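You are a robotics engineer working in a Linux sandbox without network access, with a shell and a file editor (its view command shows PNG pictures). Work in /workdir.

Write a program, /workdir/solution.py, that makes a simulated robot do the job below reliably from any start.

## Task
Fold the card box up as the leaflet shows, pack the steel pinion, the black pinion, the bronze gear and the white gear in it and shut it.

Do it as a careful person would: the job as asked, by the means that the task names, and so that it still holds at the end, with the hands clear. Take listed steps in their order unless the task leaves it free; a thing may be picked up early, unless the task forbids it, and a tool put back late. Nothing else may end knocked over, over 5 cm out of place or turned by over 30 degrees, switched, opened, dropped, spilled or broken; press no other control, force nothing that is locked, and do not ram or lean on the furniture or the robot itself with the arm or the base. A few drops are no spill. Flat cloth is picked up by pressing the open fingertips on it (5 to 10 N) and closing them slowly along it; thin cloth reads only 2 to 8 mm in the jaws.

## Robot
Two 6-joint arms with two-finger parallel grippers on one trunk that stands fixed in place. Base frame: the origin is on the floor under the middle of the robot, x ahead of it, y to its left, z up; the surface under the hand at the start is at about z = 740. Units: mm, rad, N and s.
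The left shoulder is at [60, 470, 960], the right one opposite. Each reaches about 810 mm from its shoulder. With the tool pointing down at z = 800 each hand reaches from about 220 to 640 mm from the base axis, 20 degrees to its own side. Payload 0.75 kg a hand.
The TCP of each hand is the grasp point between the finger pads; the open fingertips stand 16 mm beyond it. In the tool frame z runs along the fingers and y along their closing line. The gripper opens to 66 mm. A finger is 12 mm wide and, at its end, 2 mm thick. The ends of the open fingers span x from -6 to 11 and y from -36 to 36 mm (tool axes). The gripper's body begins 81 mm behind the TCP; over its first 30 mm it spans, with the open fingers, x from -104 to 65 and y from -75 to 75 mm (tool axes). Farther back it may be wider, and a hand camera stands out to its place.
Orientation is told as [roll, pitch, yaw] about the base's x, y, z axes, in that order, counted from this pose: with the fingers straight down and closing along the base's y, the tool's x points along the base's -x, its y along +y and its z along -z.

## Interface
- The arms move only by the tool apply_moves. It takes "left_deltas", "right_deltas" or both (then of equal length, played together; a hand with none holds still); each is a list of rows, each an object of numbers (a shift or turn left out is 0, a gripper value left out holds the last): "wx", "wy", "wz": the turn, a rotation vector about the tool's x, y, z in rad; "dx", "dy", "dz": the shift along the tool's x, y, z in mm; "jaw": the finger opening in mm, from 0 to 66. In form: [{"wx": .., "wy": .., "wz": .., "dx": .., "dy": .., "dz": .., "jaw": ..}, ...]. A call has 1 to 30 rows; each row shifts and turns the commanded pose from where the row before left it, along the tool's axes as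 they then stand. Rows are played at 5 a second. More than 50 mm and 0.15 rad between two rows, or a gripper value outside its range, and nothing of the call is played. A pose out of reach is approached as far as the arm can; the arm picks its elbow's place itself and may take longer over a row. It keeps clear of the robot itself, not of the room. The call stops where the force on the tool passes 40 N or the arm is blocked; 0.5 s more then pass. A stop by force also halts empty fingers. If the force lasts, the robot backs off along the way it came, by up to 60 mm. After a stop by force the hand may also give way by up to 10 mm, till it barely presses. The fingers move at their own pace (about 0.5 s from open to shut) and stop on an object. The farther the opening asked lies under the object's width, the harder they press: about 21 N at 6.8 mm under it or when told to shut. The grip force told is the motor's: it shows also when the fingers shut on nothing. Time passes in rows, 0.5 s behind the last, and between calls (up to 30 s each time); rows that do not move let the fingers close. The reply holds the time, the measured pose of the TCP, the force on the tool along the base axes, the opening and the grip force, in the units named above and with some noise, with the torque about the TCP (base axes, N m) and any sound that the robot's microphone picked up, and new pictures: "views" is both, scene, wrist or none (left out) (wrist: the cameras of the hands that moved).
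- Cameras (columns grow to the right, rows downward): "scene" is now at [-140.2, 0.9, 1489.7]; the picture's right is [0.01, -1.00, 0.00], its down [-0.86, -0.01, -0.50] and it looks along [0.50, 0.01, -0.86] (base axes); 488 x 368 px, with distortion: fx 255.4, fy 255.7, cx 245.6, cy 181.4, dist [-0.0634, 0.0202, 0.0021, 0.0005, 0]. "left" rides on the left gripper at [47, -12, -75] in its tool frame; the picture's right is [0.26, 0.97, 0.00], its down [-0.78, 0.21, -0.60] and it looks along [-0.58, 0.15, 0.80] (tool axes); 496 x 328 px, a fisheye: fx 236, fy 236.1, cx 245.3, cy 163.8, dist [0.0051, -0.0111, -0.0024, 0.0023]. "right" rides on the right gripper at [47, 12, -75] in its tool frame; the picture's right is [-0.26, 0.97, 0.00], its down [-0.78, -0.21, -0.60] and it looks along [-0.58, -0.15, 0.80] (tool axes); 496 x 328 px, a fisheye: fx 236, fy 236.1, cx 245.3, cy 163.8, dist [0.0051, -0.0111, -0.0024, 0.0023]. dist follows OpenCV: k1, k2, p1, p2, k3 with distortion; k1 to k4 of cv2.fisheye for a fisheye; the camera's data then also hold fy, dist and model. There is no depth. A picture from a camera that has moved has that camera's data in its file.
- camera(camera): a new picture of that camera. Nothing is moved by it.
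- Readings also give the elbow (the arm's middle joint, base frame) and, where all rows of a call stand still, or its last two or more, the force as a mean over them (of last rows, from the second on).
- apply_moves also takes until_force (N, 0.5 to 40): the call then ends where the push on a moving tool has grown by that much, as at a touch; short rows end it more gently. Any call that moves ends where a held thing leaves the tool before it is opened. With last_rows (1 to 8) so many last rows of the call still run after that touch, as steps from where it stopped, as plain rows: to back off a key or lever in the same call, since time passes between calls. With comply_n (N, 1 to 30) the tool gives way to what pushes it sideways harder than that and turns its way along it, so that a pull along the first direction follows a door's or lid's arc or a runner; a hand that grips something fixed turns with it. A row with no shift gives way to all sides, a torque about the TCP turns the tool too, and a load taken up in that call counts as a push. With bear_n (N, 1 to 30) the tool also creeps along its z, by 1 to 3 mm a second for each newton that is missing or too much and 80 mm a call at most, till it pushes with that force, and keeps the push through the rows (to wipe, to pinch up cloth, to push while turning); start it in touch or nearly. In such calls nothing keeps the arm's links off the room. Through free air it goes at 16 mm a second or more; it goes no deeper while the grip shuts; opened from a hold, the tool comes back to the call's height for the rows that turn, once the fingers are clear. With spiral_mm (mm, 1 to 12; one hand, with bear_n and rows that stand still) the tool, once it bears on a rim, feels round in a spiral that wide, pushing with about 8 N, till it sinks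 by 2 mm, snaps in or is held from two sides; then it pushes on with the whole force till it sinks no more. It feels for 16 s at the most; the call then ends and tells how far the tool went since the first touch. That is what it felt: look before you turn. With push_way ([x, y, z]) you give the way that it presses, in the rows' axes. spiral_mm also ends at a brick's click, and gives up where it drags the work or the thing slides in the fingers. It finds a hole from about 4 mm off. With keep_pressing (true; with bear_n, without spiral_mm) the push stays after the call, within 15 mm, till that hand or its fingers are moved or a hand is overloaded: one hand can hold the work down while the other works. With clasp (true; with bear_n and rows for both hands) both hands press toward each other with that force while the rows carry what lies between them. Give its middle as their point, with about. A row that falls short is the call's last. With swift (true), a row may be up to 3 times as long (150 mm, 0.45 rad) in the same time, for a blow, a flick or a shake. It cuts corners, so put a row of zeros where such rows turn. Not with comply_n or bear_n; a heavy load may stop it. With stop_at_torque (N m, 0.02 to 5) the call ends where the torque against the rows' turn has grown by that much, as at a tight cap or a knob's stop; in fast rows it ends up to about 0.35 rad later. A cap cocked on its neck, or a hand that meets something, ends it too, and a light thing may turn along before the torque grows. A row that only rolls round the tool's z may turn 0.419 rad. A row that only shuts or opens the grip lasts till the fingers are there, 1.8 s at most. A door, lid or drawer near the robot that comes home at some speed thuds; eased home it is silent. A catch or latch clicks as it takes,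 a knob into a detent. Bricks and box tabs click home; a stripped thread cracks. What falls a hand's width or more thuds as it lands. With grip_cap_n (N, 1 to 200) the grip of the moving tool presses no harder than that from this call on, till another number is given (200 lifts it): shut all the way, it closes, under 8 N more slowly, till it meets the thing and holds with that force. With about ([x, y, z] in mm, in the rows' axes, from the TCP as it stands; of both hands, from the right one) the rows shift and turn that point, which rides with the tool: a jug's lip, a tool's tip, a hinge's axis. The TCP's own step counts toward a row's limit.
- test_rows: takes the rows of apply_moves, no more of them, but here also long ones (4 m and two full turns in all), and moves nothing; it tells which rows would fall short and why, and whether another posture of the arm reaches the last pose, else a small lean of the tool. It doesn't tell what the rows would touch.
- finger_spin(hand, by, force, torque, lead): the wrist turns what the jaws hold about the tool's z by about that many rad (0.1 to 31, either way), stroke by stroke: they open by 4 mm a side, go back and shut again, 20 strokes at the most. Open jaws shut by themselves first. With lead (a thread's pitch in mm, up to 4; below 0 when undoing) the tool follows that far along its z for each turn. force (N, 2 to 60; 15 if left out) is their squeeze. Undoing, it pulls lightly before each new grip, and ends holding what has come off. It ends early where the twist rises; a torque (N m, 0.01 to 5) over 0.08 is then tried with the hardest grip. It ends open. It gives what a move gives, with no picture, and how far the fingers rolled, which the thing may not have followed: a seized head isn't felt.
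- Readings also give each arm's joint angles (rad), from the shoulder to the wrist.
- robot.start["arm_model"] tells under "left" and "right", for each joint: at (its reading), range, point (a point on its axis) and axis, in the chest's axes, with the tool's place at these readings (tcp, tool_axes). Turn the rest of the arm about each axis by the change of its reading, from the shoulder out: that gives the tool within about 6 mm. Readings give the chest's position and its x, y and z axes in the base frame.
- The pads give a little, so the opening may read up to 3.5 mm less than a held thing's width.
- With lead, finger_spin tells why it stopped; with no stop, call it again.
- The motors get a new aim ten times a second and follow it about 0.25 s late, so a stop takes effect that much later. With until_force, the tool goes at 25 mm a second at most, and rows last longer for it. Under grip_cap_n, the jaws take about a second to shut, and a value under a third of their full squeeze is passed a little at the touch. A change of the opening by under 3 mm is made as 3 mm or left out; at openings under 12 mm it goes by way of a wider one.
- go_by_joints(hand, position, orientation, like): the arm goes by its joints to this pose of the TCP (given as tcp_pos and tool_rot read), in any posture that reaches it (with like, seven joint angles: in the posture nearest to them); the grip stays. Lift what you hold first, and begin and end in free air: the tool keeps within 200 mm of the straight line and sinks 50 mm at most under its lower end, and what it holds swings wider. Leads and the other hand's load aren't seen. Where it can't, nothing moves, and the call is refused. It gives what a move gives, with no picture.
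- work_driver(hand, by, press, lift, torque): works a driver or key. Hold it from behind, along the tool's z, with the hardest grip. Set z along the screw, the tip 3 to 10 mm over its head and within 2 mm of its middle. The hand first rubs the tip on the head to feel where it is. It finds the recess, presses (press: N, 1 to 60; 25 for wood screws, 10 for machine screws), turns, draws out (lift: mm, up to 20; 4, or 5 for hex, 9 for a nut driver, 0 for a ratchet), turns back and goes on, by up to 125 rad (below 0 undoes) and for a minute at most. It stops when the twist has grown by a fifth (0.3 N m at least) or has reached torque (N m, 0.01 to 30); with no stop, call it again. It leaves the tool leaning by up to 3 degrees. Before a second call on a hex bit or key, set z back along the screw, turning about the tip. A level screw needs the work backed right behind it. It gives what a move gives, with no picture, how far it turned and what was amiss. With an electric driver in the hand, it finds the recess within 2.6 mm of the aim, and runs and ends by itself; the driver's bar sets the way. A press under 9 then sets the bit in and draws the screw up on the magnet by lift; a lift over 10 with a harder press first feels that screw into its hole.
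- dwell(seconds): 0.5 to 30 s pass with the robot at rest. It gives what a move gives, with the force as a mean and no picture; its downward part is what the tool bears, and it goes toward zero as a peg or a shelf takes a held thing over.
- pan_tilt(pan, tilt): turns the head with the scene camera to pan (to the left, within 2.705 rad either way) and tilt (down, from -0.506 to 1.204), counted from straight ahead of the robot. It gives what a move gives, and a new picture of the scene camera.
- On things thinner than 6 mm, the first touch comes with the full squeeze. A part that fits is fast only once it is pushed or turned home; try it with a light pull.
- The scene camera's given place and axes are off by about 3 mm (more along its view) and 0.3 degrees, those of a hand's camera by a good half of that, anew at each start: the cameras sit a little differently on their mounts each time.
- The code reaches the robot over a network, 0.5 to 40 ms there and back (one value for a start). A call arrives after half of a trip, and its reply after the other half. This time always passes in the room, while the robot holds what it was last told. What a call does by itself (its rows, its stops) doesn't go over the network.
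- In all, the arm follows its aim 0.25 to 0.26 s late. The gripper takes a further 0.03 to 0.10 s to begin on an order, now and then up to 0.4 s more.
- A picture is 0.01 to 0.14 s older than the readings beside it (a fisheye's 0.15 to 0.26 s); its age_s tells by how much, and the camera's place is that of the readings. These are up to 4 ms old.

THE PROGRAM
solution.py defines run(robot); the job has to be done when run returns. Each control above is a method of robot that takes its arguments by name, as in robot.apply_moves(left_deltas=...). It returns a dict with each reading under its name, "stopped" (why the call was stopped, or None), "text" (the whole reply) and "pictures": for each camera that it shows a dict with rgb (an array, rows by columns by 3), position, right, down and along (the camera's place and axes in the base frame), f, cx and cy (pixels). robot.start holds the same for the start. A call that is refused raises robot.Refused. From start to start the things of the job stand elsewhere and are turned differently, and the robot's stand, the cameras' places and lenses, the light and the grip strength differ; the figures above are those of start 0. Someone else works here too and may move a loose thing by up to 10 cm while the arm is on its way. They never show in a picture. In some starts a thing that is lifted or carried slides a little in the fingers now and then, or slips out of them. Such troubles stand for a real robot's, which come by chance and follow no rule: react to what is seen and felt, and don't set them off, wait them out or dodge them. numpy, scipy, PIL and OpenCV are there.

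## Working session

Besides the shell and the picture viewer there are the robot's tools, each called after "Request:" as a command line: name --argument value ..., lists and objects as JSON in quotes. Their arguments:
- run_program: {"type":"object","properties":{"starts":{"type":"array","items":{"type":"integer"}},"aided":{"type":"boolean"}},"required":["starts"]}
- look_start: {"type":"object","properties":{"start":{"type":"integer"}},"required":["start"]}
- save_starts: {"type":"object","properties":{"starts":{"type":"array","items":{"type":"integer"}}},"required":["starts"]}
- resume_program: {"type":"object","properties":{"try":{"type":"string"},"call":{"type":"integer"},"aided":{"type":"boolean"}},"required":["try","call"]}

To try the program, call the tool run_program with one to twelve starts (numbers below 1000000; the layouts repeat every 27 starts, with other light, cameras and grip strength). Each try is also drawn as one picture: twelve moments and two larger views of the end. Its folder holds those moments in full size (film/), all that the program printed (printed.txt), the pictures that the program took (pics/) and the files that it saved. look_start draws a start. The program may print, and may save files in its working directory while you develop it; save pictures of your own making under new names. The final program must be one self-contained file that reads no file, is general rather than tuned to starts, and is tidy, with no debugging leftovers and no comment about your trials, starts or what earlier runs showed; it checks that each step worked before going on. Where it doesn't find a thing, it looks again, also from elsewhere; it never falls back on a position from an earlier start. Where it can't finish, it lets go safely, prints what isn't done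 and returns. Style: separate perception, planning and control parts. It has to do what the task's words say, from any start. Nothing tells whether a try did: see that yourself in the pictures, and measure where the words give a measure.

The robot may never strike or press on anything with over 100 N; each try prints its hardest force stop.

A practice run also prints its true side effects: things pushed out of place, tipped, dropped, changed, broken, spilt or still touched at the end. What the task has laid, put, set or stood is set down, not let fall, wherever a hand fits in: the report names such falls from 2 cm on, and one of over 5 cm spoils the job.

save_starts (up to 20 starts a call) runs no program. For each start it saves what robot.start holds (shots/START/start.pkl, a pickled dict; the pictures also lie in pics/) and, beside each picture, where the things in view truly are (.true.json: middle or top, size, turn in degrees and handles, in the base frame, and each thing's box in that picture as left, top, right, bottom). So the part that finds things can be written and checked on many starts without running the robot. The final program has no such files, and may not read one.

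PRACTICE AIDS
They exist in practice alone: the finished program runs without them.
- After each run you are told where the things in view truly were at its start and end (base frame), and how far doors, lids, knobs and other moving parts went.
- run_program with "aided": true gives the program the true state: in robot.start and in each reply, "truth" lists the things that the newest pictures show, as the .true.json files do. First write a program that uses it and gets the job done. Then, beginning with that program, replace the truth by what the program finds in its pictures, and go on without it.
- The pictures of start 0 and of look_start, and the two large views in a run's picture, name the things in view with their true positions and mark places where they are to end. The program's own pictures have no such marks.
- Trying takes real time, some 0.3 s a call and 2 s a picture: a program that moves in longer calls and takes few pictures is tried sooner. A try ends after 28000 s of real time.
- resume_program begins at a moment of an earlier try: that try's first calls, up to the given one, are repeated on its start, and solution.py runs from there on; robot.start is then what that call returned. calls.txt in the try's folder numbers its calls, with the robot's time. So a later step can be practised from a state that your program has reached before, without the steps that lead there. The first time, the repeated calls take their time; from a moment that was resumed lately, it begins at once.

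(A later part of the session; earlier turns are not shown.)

```bash
cd /workdir && for f in e5 e8 e9 e10 e11 e12 e13; do echo "#### $f"; cat dev/$f.py; done; cat dev/dry.py dev/design.py
```

```text
#### e5
def script(F):
    rig=F.rig
    box=F.box
    def fingers(front, bend, radius, lean, force, drag=0, back=0.0):
        wall = box.folded({"front": front, "rim": min(90,bend *0.58), "inner": bend-min(90,bend *0.58)}).panel_frames()["inner"]
        point = apply(wall, (0, -141.4 - radius, -back))
        return at(box, point, attitude(0, -5, lean), EY, OPEN, force * wall[:3, 2] - drag*wall[:3,1])
    r=28
    rig.go({"right": [fingers(45, 15, 90, 22, 0, 0,15), fingers(45, 15, r, 22, 0, 0,15)], 'left':[Step(push=-27*EZ)]})
    for poses in (((52, 23, r, 22, 0), (70, 28, r, 22, 3), (88, 32, r, 24, 5), (92, 48, r, 26, 8), (92, 62, r, 26, 8),
                   (88, 76, r, 26, 8), (84, 90, r, 24, 8), (83, 104, r, 22, 8), (85, 118, r, 20, 9,2), (88, 132, r, 16, 9,4)),
                  ((90, 142, r+4, 16, 8,5), (90, 144, 38, 16, 6,5),(90, 144, 49, 10, 5,5))):
        rig.play({"right": [fingers(*pose) for pose in poses]}, 50, rest=1)
        F.note("rolled", "right", EY)
    F.mark('low')
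    rig.arms['right'].resync()
    y,z=F.tip('right',EY)[1:]
    for dy,f,up in ((4,12,2),(8,20,4),(12,26,4),(17,28,4),(22,28,4),(24,28,0)):
        rig.play({'right':[at(box,(0,y-dy,z),attitude(0,-5,max(-3,8-dy)),EY,OPEN,-f*EY+up*EZ)],'left':[Step(push=box.pose[:3,:3]@(min(f-8,15)*EY-27*EZ))]},50,rest=1); F.note('push',"right", EY)
    F.mark('pushed')
    rig.play({"right": [fingers(90,180,44,-3,0),fingers(90,160,44,5,0),fingers(90,140,44,16,0)],'left':[Step(push=-20*EZ)]}, 30, rest=1); F.note('back','right',EY)
    rig.play({"right": [at(box,(0,-30,70),attitude(0,-5,20),EY,OPEN),at(box,(0,-50,120),attitude(0,-5,20),EY,OPEN)]})
    F.look(); F.mark('rolled')
#### e8
def script(F):
    rig=F.rig; box=F.box
    r=attitude(-90,-5,-8)
    rig.go({'right':[at(box,(0,-90,110),attitude(0,-5,5)),at(box,(0,-78,100),r,jaw=20),at(box,(0,-78,66),r)]},within=2); F.note('over','right')
    rig.touch({'right':[at(box,(0,-78,60),r)]},6); F.note('touch','right')
    for f in (12,18,24,30):
        rig.play({'right':[Step(push=-f*EZ)]},40,rest=2); F.look(); F.note('press %d'%f,'right')
    F.release('right',50); rig.wait(5); F.look(); F.note('released')
    F.release('left',90); rig.wait(5); F.look(); F.note('free'); F.mark('seated')
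#### e9
def script(F):
    rig=F.rig; box=F.box
    r=attitude(0,-5,0); l=attitude(0,-10,-35)
    rig.go({'left':[at(box,(0,100,120),attitude(45,-5,-26)),at(box,(0,350,90),l,EY,OPEN)],
            'right':[at(box,(0,-78,110),attitude(-45,-5,0),jaw=40),at(box,(0,-78,90),r)]})
    rig.go({'right':[at(box,(0,-78,30),r)],'left':[at(box,(0,345,10),l,EY,OPEN)]},within=2); F.note('ready','right')
    rig.play({'right':[Step(jaw=0)]},rest=3); F.look(); F.note('grip','right')
    T=rig.arms['right'].target; p=apply(box.pose,(0,-83,0)); 
    def tilt(a):
        R=turn(box.pose[:3,0]*np.radians(a)); return frame(R,p-R@p)@T
    rig.play({'right':[tilt(5),tilt(10)]},50,rest=2); rig.picture('scene'); rig.picture('left'); F.note('tilt','right')
    if not DRY: print(rig.robot.truth['card box lid flap'])
    rig.play({'left':[at(box,(0,305,10),l,EY,OPEN)]},80,rest=1)
    rig.play({'right':[tilt(5),Step(tilt(0),push=-15*EZ)]},50,rest=1); rig.picture('scene'); F.note('under','left',EY)
    def carry(b,lid,jaw=OPEN):
        edge=apply(box.folded({'back':b,'lid':lid}).panel_frames()['flap'],(0,330,0))
        rot=attitude(0,-10,-np.interp(b+lid,(55,110),(35,25)))
        return at(box,edge+32*unit(rot[:,2] if b+lid<60 else -swung(EY,b+lid)[0]),rot,EY,np.interp(b,(40,70),(OPEN,28)))
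    for bs in ((6,10,15,22,30),(40,50,60),(70,80,90)):
        rig.play({'left':[carry(b,min(.7*b,18)) for b in bs]},120,rest=1); rig.picture('scene'); F.note('raise','left',EY)
    rig.play({'left':[carry(90,22)]},120,rest=1); rig.wait(6); rig.picture('scene'); F.note('held','left',EY)
    rig.play({'left':[carry(b,l) for b,l in ((80,18),(65,12),(52,8))]},120,rest=1)
    F.release('left',70); rig.wait(3); F.look(); F.note('up'); F.mark('up')
#### e10
def lidstep(F,name,point,c,lam,jaw,u,flip,phi=0):
    """cross-section (inboard, inward) at the wing crease; c = closing direction; lam leans the hand toward the wing's edge"""
    s=SIDES[name]; L=F.box.panel_frames()['lid']
    sec=lambda p: vec(-s*p[0],0,p[1])
    w=sec((-np.cos(np.radians(phi)),np.sin(np.radians(phi))))
    z=-L[:3,:3]@(EY*np.cos(np.radians(lam))+w*np.sin(np.radians(lam))); y=flip*L[:3,:3]@sec(c)
    return at(F.box,apply(L,vec(77*s,134.6+u,1.45)+sec(point)),np.array([np.cross(y,z),y,z]).T,jaw=jaw)
def twist(F,name,upto=128):
    rig=F.rig
    def grip(phi,jaw,u=110):
        a=np.radians(phi)
        return lidstep(F,name,31*vec(-np.cos(a),np.sin(a)),(np.sin(a),np.cos(a)),np.interp(phi,(60,upto),(8,25)),jaw,u,-1,phi)
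    rig.go({'left':[grip(0,50,215),grip(0,50)]},within=3)
    rig.play({'left':[Step(jaw=0)]},rest=3); rig.picture('scene'); F.note('grip','left')
    for a0,a1 in ((0,60),(60,upto)):
        rig.play({'left':[grip(a,0) for a in np.linspace(a0,a1,7)[1:]]},150,rest=1); rig.picture('scene'); F.note('twist','left')
    rig.wait(6)
    rig.play({'left':[grip(a,0) for a in np.linspace(upto,74,5)[1:]]},200)
    rig.play({'left':[grip(74,24),grip(74,24),grip(74,24,215)]},150)
    F.look({name+' wing':74}); F.note('twisted','left')
def pinch(F,name,upto=150):
    rig=F.rig; s=SIDES[name]
    def jaws(phi,extra=0,u=108):
        a=np.radians(phi); B=36*vec(-np.cos(a),np.sin(a))-1.45*vec(np.sin(a),np.cos(a)); A=vec(max(25,B[0]),-1.45)
        c=unit(B-A); t=vec(c[1],-c[0])
        return lidstep(F,name,(A+B)/2-8*t,c,0,min(OPEN,np.linalg.norm(B-A)+extra),u,-s)
    def wide(u): return lidstep(F,name,(-18,13),unit((-0.5,1)),0,OPEN,u,-s)
    p0=F.box.angles[name+' wing']
    rig.go({'left':[wide(215),wide(108)]},within=3); rig.picture('scene'); rig.picture('left'); F.note('around','left')
    for ps in ((p0,90,100),(110,120,130),(140,upto)):
        rig.play({'left':[jaws(p) for p in ps]},60,rest=2); rig.picture('scene'); F.note('pinch','left')
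    rig.wait(6)
    rig.play({'left':[jaws(p) for p in (135,120,105,90)]+[wide(108),wide(215)]},150)
    F.look({name+' wing':87}); F.note('pinched','left')
def script(F):
    rig=F.rig
    if DRY:
        F.look({**{n:90 for n in PANELS if 'side' in n or 'ear' in n or n in('front','rim','inner')},'back':40,'lid':8},(372,14,0))
        rig.go({'right':[at(F.box,(0,-78,30),attitude(0,-5,0))],'left':[at(F.box,(0,230,240),attitude(0,-10,-35))]}); rig.log=[]
    h=leaning('right',26)
    rig.play({'right':[Step(jaw=40,push=FREE)]},rest=3); F.release('right',70)
    rig.go({'right':[at(F.box,(0,-30,90),h,jaw=0)]})
    F.hold('right',0,10,h,28); F.note('hold'); F.mark('held')
    for name in SIDES:
        twist(F,name); F.mark('tw_'+name)
        pinch(F,name); F.mark('pi_'+name)
#### e11
def lidstep(F,name,point,c,lam,jaw,u,flip,phi=0):
    """cross-section (inboard, inward) at the wing crease; c = closing direction; lam leans the hand toward the wing's edge"""
    s=SIDES[name]; L=F.box.panel_frames()['lid']
    sec=lambda p: vec(-s*p[0],0,p[1])
    w=sec((-np.cos(np.radians(phi)),np.sin(np.radians(phi))))
    z=-L[:3,:3]@(EY*np.cos(np.radians(lam))+w*np.sin(np.radians(lam))); y=flip*L[:3,:3]@sec(c)
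    return at(F.box,apply(L,vec(77*s,134.6+u,1.45)+sec(point)),np.array([np.cross(y,z),y,z]).T,jaw=jaw)

def twist(F,name,lam,upto=150):
    rig=F.rig
    def grip(phi,jaw,u=115):
        a=np.radians(phi)
        return lidstep(F,name,33*vec(-np.cos(a),np.sin(a)),(np.sin(a),np.cos(a)),np.interp(phi,(60,135),(8,lam)),jaw,u,-1,phi)
    rig.go({'left':[grip(0,50,215),grip(0,50)]},within=3)
    rig.play({'left':[Step(jaw=0)]},rest=3)
    a0=0
    for a1 in (60,128,135,140,145,upto):
        rig.play({'left':[grip(a,0) for a in np.linspace(a0,a1,7 if a1-a0>20 else 2)[1:]]},150,rest=1); rig.picture('scene'); F.note('twist%d'%a1,'left'); a0=a1
    rig.wait(6); rig.picture('scene'); F.note('held')
    rig.play({'left':[grip(a,0) for a in np.linspace(upto,86,5)[1:]]},200)
    rig.play({'left':[grip(86,24),grip(86,24),grip(86,24,215)]},150)
    rig.go({'left':[at(F.box,(0,330,230),attitude(0,0,-30))]})
    F.look({name+' wing':86}); F.note('twisted','left')
def script(F):
    rig=F.rig
    if DRY:
        F.look({**{n:90 for n in PANELS if 'side' in n or 'ear' in n or n in('front','rim','inner')},'back':40,'lid':8},(372,14,0))
        rig.go({'right':[at(F.box,(0,10,3),leaning('right',26))],'left':[at(F.box,(0,230,240),attitude(0,-10,-35))]}); rig.log=[]
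    twist(F,'near',33); twist(F,'far',22); F.mark('wings')
HIDE={n for n in PANELS if 'side' in n or 'ear' in n or n in('front','rim','inner')}
#### e12
HIDE={n for n in PANELS if 'side' in n or 'ear' in n or n in('front','rim','inner')}
G=[]
def flap(F,upto=110):
    rig=F.rig; box=F.box; a0=box.angles
    def grip(phi,jaw,d=24):
        b=box.folded({'flap':phi,'back':a0['back']-np.interp(phi,(40,upto),(0,9)),'lid':a0['lid']-np.interp(phi,(40,upto),(0,7))}); P=b.panel_frames()['flap']
        lam=np.radians(np.interp(phi,(20,upto),(0,25)))
        z=-P[:3,:3]@(EY*np.cos(lam)-EX*np.sin(lam)); y=P[:3,2]*-1
        st=at(box,apply(P,(0,287.4+d,1.45)),np.array([np.cross(y,z),y,z]).T,jaw=jaw)
        if DRY: G.append((phi,round(min(v.min() for k,v in panel_gap(b,apply(st.pose,hand_cloud(4))).items() if k!='flap'))))
        return st
    p0=a0['flap']
    rig.go({'left':[grip(p0+15,50,85),grip(p0,50)]},within=3); F.note('near')
    rig.play({'left':[Step(jaw=0)]},rest=3); rig.picture('scene'); F.note('grip','left')
    for b0,b1 in ((p0,50),(50,upto)):
        rig.play({'left':[grip(a,0) for a in np.linspace(b0,b1,7)[1:]]},150,rest=1); rig.picture('scene'); F.note('twist','left')
    rig.wait(6)
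    rig.play({'left':[grip(a,0) for a in np.linspace(upto,64,5)[1:]]},200)
    rig.play({'left':[grip(64,30),grip(64,30),grip(64,30,85)]},150)
    rig.go({'left':[at(box,(0,300,230),attitude(0,-5,-30)),at(box,(0,330,170),attitude(0,-5,-40))]})
    F.look({'flap':65}); F.note('flap'); F.mark('flap')
def shut(F):
    rig=F.rig; box=F.box; a0=box.angles
    def behind(b,l,s,jaw,gap=0,lean=42):
        L=box.folded({'back':b,'lid':l}).panel_frames()['lid']
        return at(box,apply(L,(0,134.6+s,-gap)),attitude(0,-5,-lean),-EY,jaw)
    b0,l0=a0['back'],a0['lid']
    rig.go({'left':[behind(b0,l0,200,10,30),behind(b0,l0,135,10,20)]}); F.note('behind')
    for ps in (((55,8,135,10,6),(70,10,135,10),(90,10,130,20)),((90,18,90,40),(90,27,55,56))):
        rig.play({'left':[behind(*p) for p in ps]},100,rest=1); rig.picture('scene'); F.look({'back':90,'lid':ps[-1][1]}); F.note('push','left',-EY)
    h=leaning('right',35)
    rig.play({'right':[Step(push=FREE),at(box,(0,-40,70),h),at(box,(0,-130,100),h)]},150); rig.wait(1); F.look(); F.note('handover','left',-EY)
    for l in (35,45,55,64):
        rig.play({'left':[behind(90,l,48,56)]},40,rest=1); F.look({'lid':l}); F.note('lower','left',-EY)
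    F.mark('lowered')
    box=F.box
    def straddle(l,phi,gap=0,s=116,d=28):
        P=box.folded({'back':90,'lid':l,'flap':phi}).panel_frames()
        I=apply(P['lid'],(0,134.6+s,-gap)); O=apply(P['flap'],(0,287.4+d,-gap)); c=I-O
        return at(box,I,attitude(0,-5,np.degrees(np.arctan2(c[2],c[1]))),EY,min(OPEN,np.linalg.norm(c)))
    rig.go({'right':[at(box,(0,-120,170),attitude(0,-5,10)),straddle(64,60,25),straddle(64,60,6)]},within=3); F.look(); F.note('over','right',EY)
    for ps in (((66,65),),((66,80),(67,95),(68,110)),((73,110),(77,108))):
        rig.play({'right':[straddle(*p) for p in ps]},40,rest=2); F.look({'lid':ps[-1][0],'flap':ps[-1][1]}); rig.picture('right'); F.note('tuck','right',EY)
    F.mark('tucked')
    top=lambda l,lean,jaw,push=FREE: at(box,apply(box.folded({'back':90,'lid':l}).panel_frames()['lid'],(0,134.6+116,0)),attitude(0,-5,lean),EY,jaw,push)
    rig.play({'right':[top(77,22,56),top(77,4,56),top(78,4,10),top(90,4,10,-15*EZ)]},40,rest=2); F.look({'lid':90,'flap':90}); F.note('pressed','right',EY)
    rig.wait(6)
    rig.go({'left':[frame(position=(0,60,50))@rig.arms['left'].target]}); F.release('right',80); F.look(); F.note('free'); rig.wait(20); F.look(); F.note('later'); F.mark('shut')
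def script(F):
    rig=F.rig
    if DRY:
        F.look({**{n:90 for n in HIDE},'back':40,'lid':5,'flap':-13,'near wing':85,'far wing':85},(372,14,0))
        rig.go({'right':[at(F.box,(0,10,3),leaning('right',26),jaw=0)],'left':[at(F.box,(0,330,230),attitude(0,0,-30))]}); rig.log=[]
    else:
        rig.go({'left':[at(F.box,(60,370,200),attitude(0,0,-30))]}); rig.picture('left'); F.look(); F.note('look')
    flap(F); print(np.array(G).T.round()); shut(F)
#### e13
HIDE={n for n in PANELS if 'side' in n or 'ear' in n or n in('front','rim','inner')}
G=[]
def flap(F,upto=110):
    rig=F.rig; box=F.box; a0=box.angles
    def grip(phi,jaw,d=24):
        b=box.folded({'flap':phi,'back':a0['back']-np.interp(phi,(40,upto),(0,9)),'lid':a0['lid']-np.interp(phi,(40,upto),(0,7))}); P=b.panel_frames()['flap']
        lam=np.radians(np.interp(phi,(20,upto),(0,25)))
        z=-P[:3,:3]@(EY*np.cos(lam)-EX*np.sin(lam)); y=P[:3,2]*-1
        st=at(box,apply(P,(0,287.4+d,1.45)),np.array([np.cross(y,z),y,z]).T,jaw=jaw)
        if DRY: G.append((phi,round(min(v.min() for k,v in panel_gap(b,apply(st.pose,hand_cloud(4))).items() if k!='flap'))))
        return st
    p0=a0['flap']
    rig.go({'left':[grip(p0+15,50,85),grip(p0,50)]},within=3); F.note('near')
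    rig.play({'left':[Step(jaw=0)]},rest=3); rig.picture('scene'); F.note('grip','left')
    for b0,b1 in ((p0,50),(50,upto)):
        rig.play({'left':[grip(a,0) for a in np.linspace(b0,b1,7)[1:]]},150,rest=1); rig.picture('scene'); F.note('twist','left')
    rig.wait(6)
    rig.play({'left':[grip(a,0) for a in np.linspace(upto,64,5)[1:]]},200)
    rig.play({'left':[grip(64,30),grip(64,30),grip(64,30,85)]},150)
    rig.go({'left':[at(box,(0,300,230),attitude(0,-5,-30)),at(box,(0,330,170),attitude(0,-5,-40))]})
    F.look({'flap':65}); F.note('flap'); F.mark('flap')

def behind(box,b,l,s,jaw,gap=0,lean=42,push=FREE):
    L=box.folded({'back':b,'lid':l}).panel_frames()['lid']
    return at(box,apply(L,(0,134.6+s,-gap)),attitude(0,-5,-lean),-EY,jaw,push)
def crease(F):
    rig=F.rig; box=F.box; b0,l0=box.angles['back'],box.angles['lid']
    rig.go({'left':[behind(box,b0,l0,200,10,55,55),behind(box,b0,l0,115,10,35,55)]},within=4); F.look(); F.note('behind')
    for ps in (((b0,l0,115,10,0,55),(55,16,115,10,0,50),(68,24,115,10,0,45)),((72,42,115,10,0,40),)):
        rig.play({'left':[behind(box,*p) for p in ps]},120,rest=1); F.look({'back':ps[-1][0],'lid':ps[-1][1]}); F.note('push','left',-EY)
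    rig.wait(5)
    rig.play({'left':[behind(box,60,32,115,10,0,45),behind(box,46,24,115,10,10,50),behind(box,46,24,115,10,70,50)]},150)
    h=leaning('right',26)
    rig.play({'right':[Step(push=FREE),at(box,(0,-20,80),h),at(box,(0,-130,100),attitude(-45,-5,35))]},150); rig.wait(1); F.look({'back':46,'lid':24}); F.note('creased'); F.mark('creased')
def shut(F):
    rig=F.rig; box=F.box; b0,l0=box.angles['back'],box.angles['lid']
    stop=attitude(0,-5,45)
    rig.go({'right':[at(box,(0,-115,80),stop,EY,0),at(box,(0,-95,42),stop,EY,0),at(box,(0,-83,42),stop,EY,0)],'left':[behind(box,b0,l0,70,56,45,60),behind(box,b0,l0,40,56,12,60)]},within=2); F.look(); F.note('ready','left',-EY)
    def corner(l,s=45,r=40,push=FREE):
        P=box.folded({'back':90,'lid':l}).panel_frames()
        I=apply(P['lid'],(0,134.6+s,0)); O=apply(P['back'],(0,81.5+r,0)); c=I-O
        return at(box,I,attitude(0,-5,-np.degrees(np.arctan2(c[2],-c[1]))),-EY,np.linalg.norm(c),push)
    rig.play({'left':[behind(box,b,l0+(b-b0)*12/(90-b0),40+(b-b0)*4/(90-b0),56,0,60) for b in np.linspace(b0,88,5)]},70,rest=1); F.look({'back':90,'lid':l0+12}); F.note('up','left',-EY)
    for l in (max(l0+13,40),50,57,64):
        rig.play({'left':[corner(l,push=-8*EY)],'right':[Step(push=7*EY)]},40,rest=1); F.look({'lid':l}); F.note('lower','left',-EY)
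    rig.play({'left':[Step(push=FREE)],'right':[Step(push=FREE),at(box,(0,-125,70),stop,EY,0)]},100); F.look(); F.note('unstop','left',-EY)
    F.mark('lowered')
    box=F.box
    def straddle(l,phi,gap=0,s=116,d=28):
        P=box.folded({'back':90,'lid':l,'flap':phi}).panel_frames()
        I=apply(P['lid'],(0,134.6+s,-gap)); O=apply(P['flap'],(0,287.4+d,-gap)); c=I-O
        return at(box,I,attitude(0,-5,np.degrees(np.arctan2(c[2],c[1]))),EY,min(OPEN,np.linalg.norm(c)))
    rig.go({'right':[at(box,(0,-120,170),attitude(0,-5,10)),straddle(64,60,25),straddle(64,60,6)]},within=3); F.look(); F.note('over','right',EY)
    for ps in (((66,65),),((66,80),(67,95),(68,110)),((73,110),(77,108))):
        rig.play({'right':[straddle(*p) for p in ps]},40,rest=2); F.look({'lid':ps[-1][0],'flap':ps[-1][1]}); rig.picture('right'); F.note('tuck','right',EY)
    F.mark('tucked')
    top=lambda l,lean,jaw,push=FREE: at(box,apply(box.folded({'back':90,'lid':l}).panel_frames()['lid'],(0,134.6+116,0)),attitude(0,-5,lean),EY,jaw,push)
    rig.play({'right':[top(77,22,56),top(77,4,56),top(78,4,10),top(90,4,10,-15*EZ)]},40,rest=2); F.look({'lid':90,'flap':90}); F.note('pressed','right',EY)
    rig.wait(6)
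    rig.go({'left':[frame(position=(0,60,50))@rig.arms['left'].target]}); F.release('right',80); F.look(); F.note('free'); rig.wait(20); F.look(); F.note('later'); F.mark('shut')

def script(F):
    rig=F.rig
    if DRY:
        F.look({**{n:90 for n in HIDE},'back':36,'lid':7,'flap':61,'near wing':85,'far wing':85},(372,14,0))
        rig.go({'right':[at(F.box,(0,10,3),leaning('right',26),jaw=0)],'left':[at(F.box,(0,330,170),attitude(0,0,-40))]}); rig.log=[]
    crease(F); shut(F)
# offline kinematic dry run: python3 dev/dry.py dev/eX.py  (experiment defines script(F))
import sys,glob,pickle
exec(''.join(open(f).read() for f in sorted(glob.glob('/workdir/src/*.py')))); exec(open('/workdir/dev/dbg.py').read())
from scipy.spatial import cKDTree
DRY=True; STATE=None
def arm_cloud(h,q,jaw):
    T=forward(h,q); C=hand_cloud(round(jaw/4)*4); P=apply(T,C); w=T[:3,3]-200*T[:3,2]
    r=turn(EZ*-side_of(h)*q[0])@turn(EY*q[1]); e=shoulder(h)+r@vec(59.5,0,300)
    u=unit(e-w); a=unit(np.cross(u,EZ)); b=np.cross(u,a)
    F=np.array([w+u*s+32*(a*np.cos(t)+b*np.sin(t)) for s in np.arange(0,300,15) for t in np.arange(8)*np.pi/4])
    return np.vstack([P,F]),np.r_[C[:,2],np.full(len(F),-300)]
import functools; hand_cloud=functools.lru_cache(None)(hand_cloud)
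def panel_gap(box,P):
    out={}; Fr=box.panel_frames()
    for n,(_,_,_,o) in PANELS.items():
        L=apply(np.linalg.inv(box.pose@Fr[n]),P); o=np.array(o); lo,hi=np.r_[o.min(0),0],np.r_[o.max(0),CARD]
        out[n]=np.linalg.norm(np.maximum(0,np.maximum(lo-L,L-hi)),axis=1)
    return out
class DryRig(Rig):
    def __init__(s):
        super().__init__(type('R',(),dict(start=pickle.load(open('/workdir/shots/0/start.pkl','rb')),n=0))()); s.log=[]; s.time=0
        for a in s.arms.values():
            def aim_for(q,push,a=a,f=a.aim_for):
                r=f(q,push); a.q=q.copy(); a.opening=a.jaw; a.trace=getattr(a,'trace',[])+[(q.copy(),a.jaw)]; return r
            a.aim_for=aim_for
    def _send(s,rows,options):
        n=max(len(getattr(s.arms[h],'trace',[])) for h in rows); s.time+=len(next(iter(rows.values())))/5+0.6
        for k in range(n): s.log.append({h:(a.trace[k] if h in rows else (a.q,a.jaw)) for h,a in s.arms.items()})
        for a in s.arms.values(): a.trace=[]
        s.reply=dict(stopped=None,text=''); return True
    def wait(s,t): s.time+=t
    def picture(s,n): return None
class DryFolder(Folder):
    def note(s,label,*a):
        rig=s.rig; hh=pl=tb=999; reach=0; near={}; q4=[9,0]; roll=0
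        for row in rig.log:
            C={h:arm_cloud(h,*row[h]) for h in HANDS}
            hh=min(hh,cKDTree(C['left'][0]).query(C['right'][0],distance_upper_bound=100)[0].min())
            for h,(P,z) in C.items():
                pl=min(pl,np.maximum(P[:,0]-165,P[:,2]-845).min()); tb=min(tb,P[z<-30,2].min()-740); q=row[h][0]
                T=forward(h,q); reach=max(reach,np.linalg.norm(T[:3,3]-200*T[:3,2]-shoulder(h))); q4=[min(q4[0],q[4]),max(q4[1],q[4])]; roll=max(roll,abs(q[3]),abs(q[5]))
                for n,d in panel_gap(s.box,P).items():
                    for part,m in (('tip',z>-20),('body',z<=-20)):
                        if d[m].min()<(6 if part=='tip' else 12): k=h[0]+part+':'+SHORT.get(n,n); near[k]=min(near.get(k,99),d[m].min())
        if rig.log: print('%-10s t%3.0f hands %3.0f plate %3.0f table %3.0f reach %3.0f q4 %.1f-%.1f roll %.1f'%(label,rig.time,min(hh,100),pl,tb,reach,*q4,roll),' '.join('%s=%.0f'%kv for kv in near.items()))
        rig.log=[]
    def look(s,angles=None,place=None):
        s.box=Box(s.box.place if place is None else place,{**s.box.angles,**(angles or {})})
    def mark(s,name): pass
exec(open(sys.argv[1]).read())
F=DryFolder(DryRig()); F.box=Box((365,0,0)); script(F)
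import sys,glob,pickle,functools
exec(''.join(open(f).read() for f in sorted(glob.glob('/workdir/src/*.py')))); exec(open('/workdir/dev/dbg.py').read())
from scipy.spatial import cKDTree
hand_cloud=functools.lru_cache(None)(hand_cloud)
@functools.lru_cache(None)
def tree(j): return cKDTree(hand_cloud(j))
def gap(A,ja,B,jb): return min(80,tree(ja).query(apply(np.linalg.inv(A)@B,hand_cloud(jb)[::2]),distance_upper_bound=80)[0].min())
def stats(h,T,j):
    q=inverse(h,T); C=hand_cloud(j); P=apply(T,C)
    return dict(plate=np.maximum(P[:,0]-165,P[:,2]-845).min(),table=P[C[:,2]<-30,2].min()-740,reach=np.linalg.norm(T[:3,3]-200*T[:3,2]-shoulder(h)),q4=q[4],roll=max(abs(q[3]),abs(q[5])))
def boxgap(box,T,j,skip=(),zmax=-20):
    C=hand_cloud(j); P=apply(T,C[C[:,2]<=zmax]); Fr=box.panel_frames(); m=99
    for n,(_,_,_,o) in PANELS.items():
        if n in skip: continue
        L=apply(np.linalg.inv(box.pose@Fr[n]),P); o=np.array(o); lo,hi=np.r_[o.min(0),0],np.r_[o.max(0),CARD]
        m=min(m,np.linalg.norm(np.maximum(0,np.maximum(lo-L,L-hi)),axis=1).min())
    return m
def summary(moments):
    """moments: list of {hand:(T,jaw)}"""
    S=[stats(h,*m[h]) for m in moments for h in m if h in HANDS]
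    o=dict(gap=min([gap(*m['left'],*m['right']) for m in moments if 'left' in m and 'right' in m]+[80]),plate=min(s['plate'] for s in S),table=min(s['table'] for s in S),reach=max(s['reach'] for s in S),q4=min(s['q4'] for s in S),q4max=max(s['q4'] for s in S),roll=max(s['roll'] for s in S))
    o['box']=min([boxgap(m['box'],*m[h]) for m in moments if 'box' in m for h in m if h in HANDS]+[40])
    o['score']=min((o['gap']-10)/20,(o['plate']-5)/15,(o['table']-15)/15,(590-o['reach'])/25,(o['q4']-0.25)/0.25,(2.1-o['q4max'])/0.15,(3.0-o['roll'])/0.3,(o['box']-3)/8)
    return o
def show(o): return ' '.join('%s %.2f'%kv if abs(kv[1])<4 else '%s %.0f'%kv for kv in o.items())
def search(f,lo,hi,n=500,step=None,seed=0):
    rng=np.random.default_rng(seed); lo,hi=np.array(lo,float),np.array(hi,float); best=None
    for i in range(n):
        x=lo+(hi-lo)*rng.random(len(lo)) if i<n//3 else np.clip(best[0]+(hi-lo)*rng.normal(size=len(lo))*rng.choice([0.03,0.1,0.2])*(rng.random(len(lo))<0.5),lo,hi)
        o=summary(f(*x))
        if best is None or o['score']>best[1]['score']: best=(x,o)
    return best[0].round(),show(best[1])
```

```bash
cd /workdir && ls runs/053_start0 runs/053_start0/pics | head -60; cat runs/053_start0/printed.txt
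```

```text
runs/053_start0:
calls.txt
film
film.png
pics
printed.txt
solution.py
state_creased.pkl
state_end.pkl
state_lowered.pkl
state_shut.pkl
state_tucked.pkl

runs/053_start0/pics:
349_scene.json
349_scene.png
351_scene.json
351_scene.png
353_scene.json
353_scene.png
355_scene.json
355_scene.png
360_scene.json
360_scene.png
364_scene.json
364_scene.png
366_scene.json
366_scene.png
368_scene.json
368_scene.png
370_scene.json
370_scene.png
372_scene.json
372_scene.png
374_scene.json
374_scene.png
376_scene.json
376_scene.png
378_scene.json
378_scene.png
380_scene.json
380_scene.png
381_right.json
381_right.png
383_scene.json
383_scene.png
384_right.json
384_right.png
386_scene.json
386_scene.png
387_right.json
387_right.png
389_scene.json
389_scene.png
393_scene.json
393_scene.png
395_scene.json
395_scene.png
396_scene.json
396_scene.png
#294 behind  box(373,19,741|-1.0 t0) ~Bk=39 Lid=7 Fl=61 ~fW=85
#296 push L[  1 100 166] e[1 2 0] F[-8  6  1] j10 box(373,19,741|-1.1 t0) Bk=76 Lid=13 Fl=61 fW=85
#298 push L[  3  56 157] e[ 3  3 -0] F[-9  9  2] j10 box(373,19,741|-1.1 t0) Bk=90 Lid=16 Fl=61 fW=85
#303 creased  box(373,18,741|-1.1 t0) Bk=42 Lid=8 Fl=61 fW=85
== state creased at call 303
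#307 ready L[ -1 154  59] e[-0 -0  0] F[-4  2 -3] j56 box(374,21,741|-1.1 t0) Bk=44 Lid=8 ~Fl=61 fW=85
#309 up L[-1 74 97] e[2 3 0] F[-8  6  5] j56 box(375,17,741|-1.8 t0) Bk=90 Lid=13 ~Fl=61 fW=85
#311 lower L[-2 52 92] e[-1 -1  3] F[-9 11  6] j56 box(373,18,743|-1.8 t1) Bk=90 Lid=40 ~Fl=61 fW=85
#313 lower L[-2 46 88] e[-1 -2  3] F[ 1  5 -5] j56 box(373,17,742|-1.8 t0) Bk=90 Lid=49 Fl=61 ~fW=85
#315 lower L[-2 43 84] e[-1 -2  4] F[-0  5 -5] j56 box(373,17,742|-2.1 t0) Bk=90 Lid=54 Fl=61 ~fW=85
#317 lower L[-1 40 79] e[-1 -2  4] F[-0  6 -4] j54 box(373,17,741|-2.1 t0) Bk=90 Lid=61 Fl=61 ~fW=85
#319 unstop L[-1 41 80] e[-0 -1  4] F[ 1 -0 -6] j53 box(373,17,741|-2.1 t0) Bk=90 Lid=60 Fl=61 ~fW=85
== state lowered at call 319
#321 over R[ -2 -21 115] e[-0 -2  2] F[2 3 4] j66 box(374,17,741|-2.4 t0) Bk=90 Lid=61 Fl=61 fW=87
#324 tuck R[ -2 -25 102] e[-0 -2 -1] F[10 11 -1] j56 box(374,16,741|-2.0 t0) Bk=90 Lid=68 Fl=63 fW=87
#327 tuck R[ -2 -32  97] e[ 1 -6 -2] F[11  8 -2] j40 box(376,18,742|-2.4 t0) Bk=90 Lid=73 Fl=96 fW=87
#330 tuck R[ -1 -35  91] e[ 3 -2  9] F[ 2 -0  5] j40 box(377,19,742|-2.5 t0) Bk=89 Lid=75 Fl=97 fW=87
== state tucked at call 330
#332 pressed R[ -8 -37  53] e[-2 -3 -3] F[ 6 10 20] j9 box(379,16,741|-1.7 t0) Bk=88 Lid=95 Fl=85 ~fW=87
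#336 free  box(378,15,741|-1.4 t0) Bk=88 Lid=95 Fl=85 fW=88
#338 later  box(378,15,741|-1.4 t0) Bk=88 Lid=95 Fl=85 fW=88
== state shut at call 338
#341 end  box(378,15,741|-1.4 t0) Bk=88 Lid=95 Fl=85 ~fW=88
== state end at call 341
```

View /workdir/runs/053_start0/film.png

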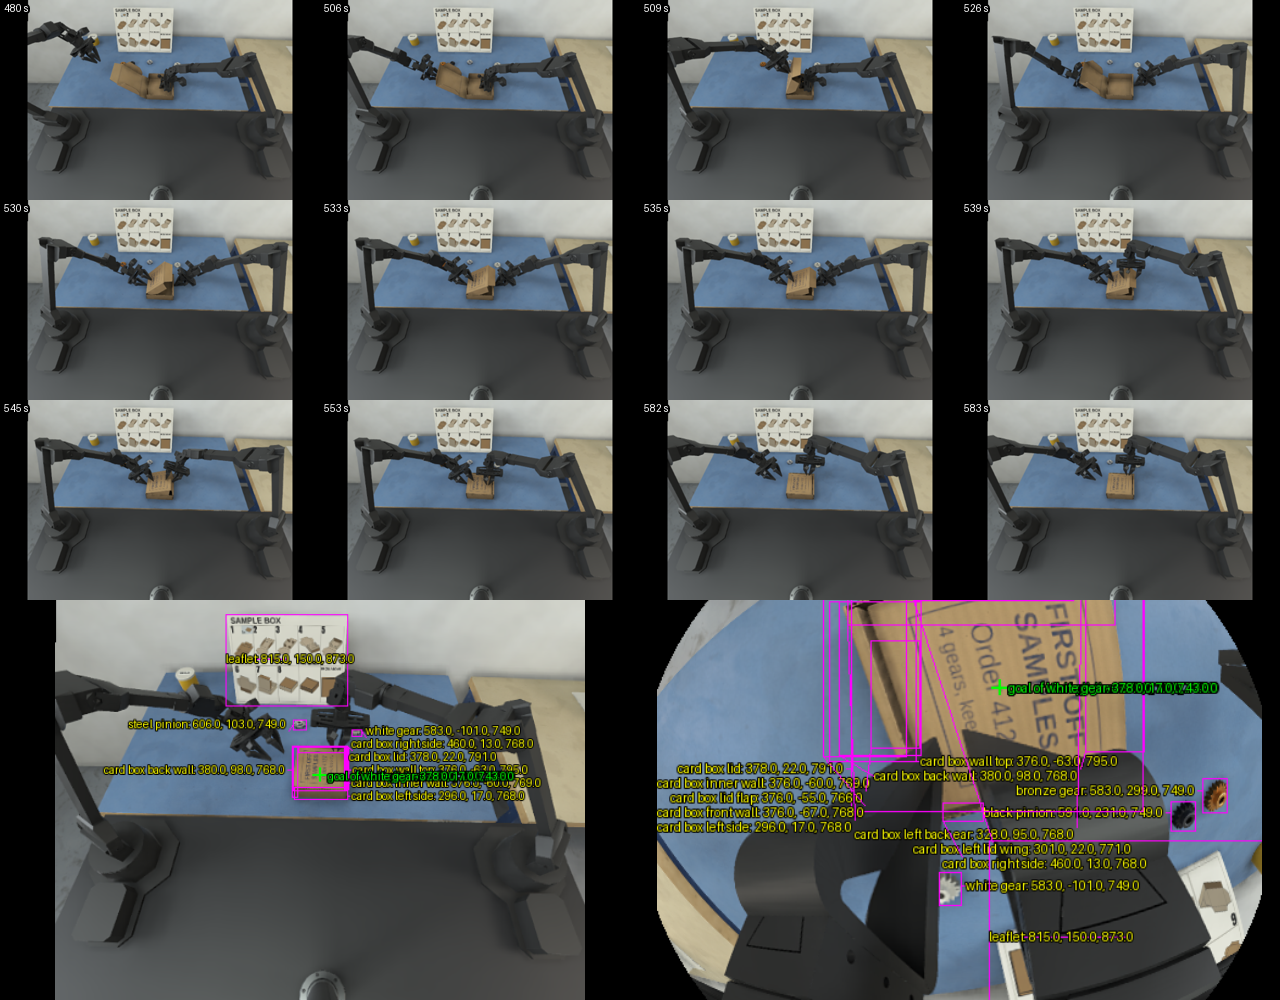

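View /workdir/start0/pics/000_scene.png

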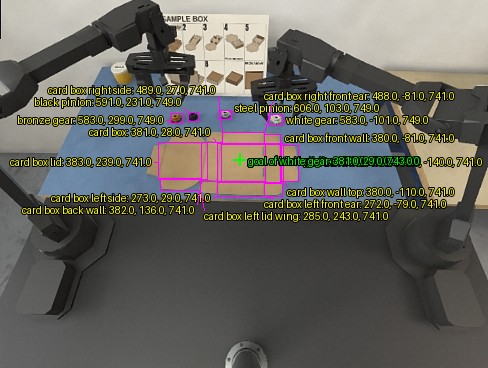

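```bash
cd /workdir; ls tmp; cat tmp/fit1.py; echo ------; cat tmp/fit2.py; nproc; free -g | head -2
```

```text
a.png
all0.png
all1.png
b.png
crop.py
d1.py
d2.py
d3.py
d4.py
d5.py
fit1.pkl
fit1.py
fit2.py
fk.py
fr.py
fr2.py
fr3.py
geo.py
half.json
hand.py
poses.npy
rect.png
top.py
truth27.pkl
exec(open('/workdir/dev/base0.py').read())
from scipy.optimize import least_squares
from scipy.ndimage import map_coordinates
import sys
HALF=[(0,330),(62,330),(73,290),(77,287),(77,277),(121,262),(121,188),(110,160),(95,146),(77,137),(83,137),(123,137),(133,120),(133,78),(135,78),(135,-78),(133,-78),(133,-120),(123,-137),(83,-137),(77,-141),(77,-193),(0,-193)]
try: HALF=json.load(open('/workdir/tmp/half.json'))
except: pass
def outline(H):
    H=np.array(H,float); return np.vstack([H,(H*[-1,1])[::-1][1:-1]])
def samples(O,step=4):
    P=[];N=[]
    for a,b in zip(O,np.roll(O,-1,0)):
        L=np.linalg.norm(b-a)
        if L<8: continue
        t=(b-a)/L; n=np.array([-t[1],t[0]])
        for s in np.linspace(2.5,L-2.5,max(2,int(L/step))): P.append(a+t*s);N.append(n)
    return np.array(P),np.array(N)
def feat(rgb):
    f=cv2.GaussianBlur(rgb.astype('f4'),(0,0),0.6); s=f.sum(2)+1
    return (f[...,0]-f[...,2])/s, f[...,0]-f[...,2], s/3
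def fit(cam,T,O,show=None):
    # cam is corrected in place; T: box pose
    P,N=samples(O); ch,d,v=feat(cam.rgb)
    for rng in (30,20,12,6,4,3):
        W=np.c_[P,np.full(len(P),2.9)]@T[:3,:3].T+T[:3,3]; Nw=np.c_[N,0*P[:,0]]@T[:3,:3].T
        facing=((cam.p-W)*Nw).sum(1)>0; W[facing,2]-=2.9*0
        uv=cam.proj(W); tv=cam.proj(W+np.cross(Nw,[0,0,1]))-uv; n=np.c_[-tv[:,1],tv[:,0]]; n/=np.linalg.norm(n,axis=1)[:,None]
        n*=np.sign(((cam.proj(W+Nw)-uv)*n).sum(1))[:,None]
        s=np.arange(-rng-3,rng+3.01,0.5); Q=uv[:,None]+s[None,:,None]*n[:,None]
        ok=(Q[...,0]>1).all(1)&(Q[...,0]<cam.rgb.shape[1]-2).all(1)&(Q[...,1]>1).all(1)&(Q[...,1]<cam.rgb.shape[0]-2).all(1)
        C=map_coordinates(ch,[Q[...,1],Q[...,0]],order=1); D=map_coordinates(d,[Q[...,1],Q[...,0]],order=1);V=map_coordinates(v,[Q[...,1],Q[...,0]],order=1)
        g=(D[:,4:-8]-D[:,8:-4]); valid=(C[:,:-12]>0.08)&(C[:,12:]<-0.07)&(V[:,12:]>50)
        sc=np.where(valid,g,0); k=sc.argmax(1); i=np.arange(len(k)); ok&=sc[i,k]>15
        k=np.clip(k,1,g.shape[1]-2); den=g[i,k-1]-2*g[i,k]+g[i,k+1]; off=np.clip(0.5*(g[i,k-1]-g[i,k+1])/np.minimum(den,-1e-6),-1,1)
        m=uv+(s[k+6]+off*0.5)[:,None]*n
        W[facing,2]-=1.8
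        p0,Rc=cam.p.copy(),cam.R.copy()
        def res(x):
            cam.p=p0+x[:3]; cam.R=rv(x[3:]/200)@Rc
            return np.r_[((cam.proj(W[ok])-m[ok])*n[ok]).sum(1),x*0.01]
        r=least_squares(res,np.zeros(6),loss='cauchy',f_scale=max(0.5,rng/6)); e=res(r.x)[:-6]
    return ok.sum(),np.median(abs(e)),m[ok],W[ok]
def boxT(x,y,th):
    T=np.eye(4);T[:3,:3]=rv([0,0,th]);T[:3,3]=[x,y,740];return T
if __name__=='__main__':
    L=pickle.load(open('/workdir/runs/005_start0/log.pkl','rb'))[:-5]
    T=boxT(381.1,27.68,np.radians(-0.525)); O=outline(HALF); out=[]; acc=0;wt=0
    s=3;X,Y=np.meshgrid(np.arange(160,-160,-1/s),np.arange(360,-220,-1/s),indexing='ij'); G=np.stack([X,Y,X*0+2.9],-1)@T[:3,:3].T+T[:3,3]
    for h,r,pic in L:
        c=Cam(pic); p0,Rc=c.p.copy(),c.R.copy()
        n,e,m,W=fit(c,T,O)
        dR=c.R@Rc.T; tcp=np.array(r[h+'_tcp_pos']); tt=c.p+dR@(tcp-p0); Rt=rpy(*r[h+'_tool_rot'])
        print(h,n,'%.2f'%e,'tcp',tcp,'rot',np.array(r[h+'_tool_rot']),'d',tt-tcp,'dR',np.degrees(Rot.from_matrix(dR).as_rotvec()),'in tool',np.degrees(Rt.T@Rot.from_matrix(dR).as_rotvec()))
        out.append((h,r,tt,dR@Rt,n,e))
        uv=c.proj(G).astype('f4'); im=cv2.remap(c.rgb,uv[...,0],uv[...,1],cv2.INTER_CUBIC).astype('f4')
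        good=cv2.erode((cv2.GaussianBlur(c.rgb.max(2),(0,0),2)>115).astype('u1'),np.ones((7,7)))
        w=cv2.remap(good.astype('f4'),uv[...,0],uv[...,1],cv2.INTER_LINEAR)*((c.p[2]-743)/np.linalg.norm(G-c.p,axis=-1)**2*100)**6*(1 if h=='right' else 0.3)*(e<0.8)
        acc=acc+im*w[...,None]; wt=wt+w
    pickle.dump(out,open('/workdir/tmp/fit1.pkl','wb'))
    im=(acc/(wt[...,None]+1e-20))[...,::-1].clip(0,255).astype('u1').copy()
    for Yv in range(-200,360,20): cv2.putText(im,str(Yv),(int((360-Yv)*s)-10,15),0,0.4,(0,255,255)); cv2.line(im,(int((360-Yv)*s),20),(int((360-Yv)*s),30),(0,255,255))
    for Xv in range(-140,160,20): cv2.putText(im,str(Xv),(0,int((160-Xv)*s)),0,0.4,(0,255,255))
    cv2.imwrite('/workdir/tmp/rect.png',im)
    for p in O: cv2.circle(im,(int((360-p[1])*s),int((160-p[0])*s)),2,(0,0,255),-1)
    cv2.imwrite('/workdir/tmp/a.png',im)
------
__name__='x'
exec(open('/workdir/tmp/fit1.py').read()); exec(open('/workdir/tmp/fk.py').read())
GEO=[59.5,300,300,200,0,0]
L=pickle.load(open('/workdir/runs/005_start0/log.pkl','rb'))[:-5]
T=boxT(381.1,27.68,np.radians(-0.525)); O=outline(HALF)
for hand,init in (('right',[0,-4,7]),('left',[2.5,0.5,0])):
    D=[]
    for h,r,pic in L:
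        if h!=hand: continue
        c=Cam(pic); tcp=np.array(r[h+'_tcp_pos']); Rt=rpy(*r[h+'_tool_rot']); mp=Rt.T@(c.p-tcp); mR=Rt.T@c.R
        dR=rv(np.radians(init)); c.p=tcp+dR@(c.p-tcp); c.R=dR@c.R
        n,e,m,W=fit(c,T,O)
        if e>0.5: continue
        # information matrix
        def pr(x):
            c2=Cam(pic); c2.p=c.p+x[:3]; c2.R=rv(x[3:])@c.R; return c2.proj(W)
        u0=pr(np.zeros(6)); 
        D.append(dict(q=np.delete(r[h+'_joint angles'],2),mp=mp,mR=mR,p=c.p,R=c.R,tcp=tcp,Rt=Rt,n=n,F=np.array(r[h+'_ft_force'])))
        dR=c.R@(Rt@mR).T
        print(n,'%.2f'%e,tcp,D[-1]['q'],'d',c.p-dR@Rt@mp-tcp,np.degrees(Rot.from_matrix(dR).as_rotvec()))
    D=[d for d in D if d['n']>130]
    def model(x,d,mode):
        q=d['q']; p,R,F=fk(hand,q)
        com=p-R[:,2]*110
        tau=np.array([np.cross(com-a,[0,0,-1.])@b for a,b in F])/300
        dq=x[:6]+(x[6:12]*tau if mode>0 else 0)
        p2,R2,_=fk(hand,q+dq/100)
        p2=d['tcp']+p2-p; R2=R2@R.T@d['Rt']
        if mode>1: p2=p2+R2@x[12:15]; R2=R2@rv(x[15:18]/100)
        if mode>2: p2=p2+x[18:21]
        return p2,R2
    for mode in range(4):
        def res(x):
            o=[]
            for d in D:
                p,R=model(x,d,mode); Rm=d['R']@d['mR'].T
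                o+=list(p-(d['p']-Rm@d['mp']))+list(100*Rot.from_matrix(R@Rm.T).as_rotvec())
            return np.r_[o,x*0.02]
        r=least_squares(res,np.zeros(21)); print(mode,r.x,'rms',np.sqrt((r.fun[:-21].reshape(-1,6)**2).mean(0)))
    print(r.fun[:-21].reshape(-1,6))
2
               total        used        free      shared  buff/cache   available
Mem:               3           0           3           0           0           3
```

```bash
cd /workdir && python3 - <<'E'
import pickle,json,numpy as np
s=pickle.load(open('shots/3/start.pkl','rb'))
print(s.keys()); print({k:(v if k!='rgb' else v.shape) for k,v in s['pictures']['left'].items()})
import glob
print(glob.glob('shots/3/pics/*'))
t=json.load(open(glob.glob('shots/3/pics/*scene.true.json')[0]))
for x in (t if isinstance(t,list) else t['things']):
    if 'gear' in x['name'] or 'pinion' in x['name'] or x['name']=='card box': print(x)
E
for r in runs/00[1-9]*; do echo $r $(ls $r/pics | grep -c png); done
```

```text
dict_keys(['stopped', 'text', 't', 'left_tcp_pos', 'left_tool_rot', 'left_ft_force', 'left_torque', 'left_opening', 'left_grip_force', 'left_joint angles', 'left_elbow', 'right_tcp_pos', 'right_tool_rot', 'right_ft_force', 'right_torque', 'right_opening', 'right_grip_force', 'right_joint angles', 'right_elbow', 'chest position', 'chest axes', 'head pan, tilt', 'pictures', 'arm_model'])
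{'position': array([ 313. ,  201.9, 1069.4]), 'right': array([-0.2539,  0.9672,  0.0106]), 'down': array([0.781 , 0.1986, 0.5921]), 'along': array([ 0.5705,  0.1586, -0.8058]), 'f': 236.0, 'cx': 245.3, 'cy': 163.8, 'fy': 236.1, 'dist': array([ 0.0051, -0.0111, -0.0024,  0.0023]), 'model': 'fisheye', 'age_s': 0.22, 'rgb': (328, 496, 3)}
['shots/3/pics/000_scene.png', 'shots/3/pics/000_left.json', 'shots/3/pics/000_left.png', 'shots/3/pics/000_scene.json', 'shots/3/pics/000_scene.true.json', 'shots/3/pics/000_right.true.json', 'shots/3/pics/000_right.png', 'shots/3/pics/000_left.true.json', 'shots/3/pics/000_right.json']
{'name': 'card box', 'centre': [270.0, 21.0, 741.0], 'size': [163.0, 163.0, 3.0], 'yaw': -7.0, 'tilt': 0, 'foot_top_z': [740.0, 743.0], 'box': [212, 188, 266, 224]}
{'name': 'steel pinion', 'centre': [547.0, 135.0, 749.0], 'size': [44.0, 44.0, 19.0], 'yaw': -158.0, 'tilt': 0, 'foot_top_z': [740.0, 759.0], 'box': [206, 143, 218, 153]}
{'name': 'black pinion', 'centre': [518.0, 214.0, 749.0], 'size': [39.0, 39.0, 19.0], 'yaw': -46.0, 'tilt': 0, 'foot_top_z': [740.0, 759.0], 'box': [185, 149, 195, 158]}
{'name': 'bronze gear', 'centre': [522.0, 19.0, 749.0], 'size': [47.0, 47.0, 19.0], 'yaw': -79.0, 'tilt': 0, 'foot_top_z': [740.0, 759.0], 'box': [235, 147, 246, 158]}
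{'name': 'white gear', 'centre': [442.0, -157.0, 749.0], 'size': [49.0, 49.0, 19.0], 'yaw': 41.0, 'tilt': 0, 'foot_top_z': [740.0, 759.0], 'box': [281, 164, 295, 175]}
runs/003_start0 16
runs/004_start0 12
runs/005_start0 41
runs/006_start0 3
runs/006_start1 3
runs/007_start0 10
runs/008_start0 3
runs/009_start0 3
```

```bash
cd /workdir && python3 mont.py tmp/a.png 3 1 1 shots/3/pics/000_left.png shots/7/pics/000_right.png shots/12/pics/000_left.png $(ls runs/005_start0/pics/*right.png | sed -n '2p;6p;12p') && ls runs/005_start0/pics/*right.png | wc -l; cat mont.py
```

```text
22
import sys, cv2, numpy as np, os
# usage: mont.py out cols scale rot180(0/1) files...
out=sys.argv[1]; cols=int(sys.argv[2]); s=float(sys.argv[3]); rot=int(sys.argv[4])
ims=[]
for f in sys.argv[5:]:
    im=cv2.imread(f)
    if rot and ('left' in os.path.basename(f) or 'right' in os.path.basename(f)): im=im[::-1,::-1]
    im=cv2.resize(im,None,fx=s,fy=s,interpolation=cv2.INTER_CUBIC if s>1 else cv2.INTER_AREA)
    cv2.putText(im,os.path.basename(f)[:-4],(3,14),0,0.5,(0,255,255),1)
    ims.append(im)
H=max(i.shape[0] for i in ims); W=max(i.shape[1] for i in ims)
ims=[cv2.copyMakeBorder(i,0,H-i.shape[0],0,W-i.shape[1],0) for i in ims]
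while len(ims)%cols: ims.append(ims[0]*0)
cv2.imwrite(out,np.vstack([np.hstack(ims[r*cols:r*cols+cols]) for r in range(len(ims)//cols)]))
```

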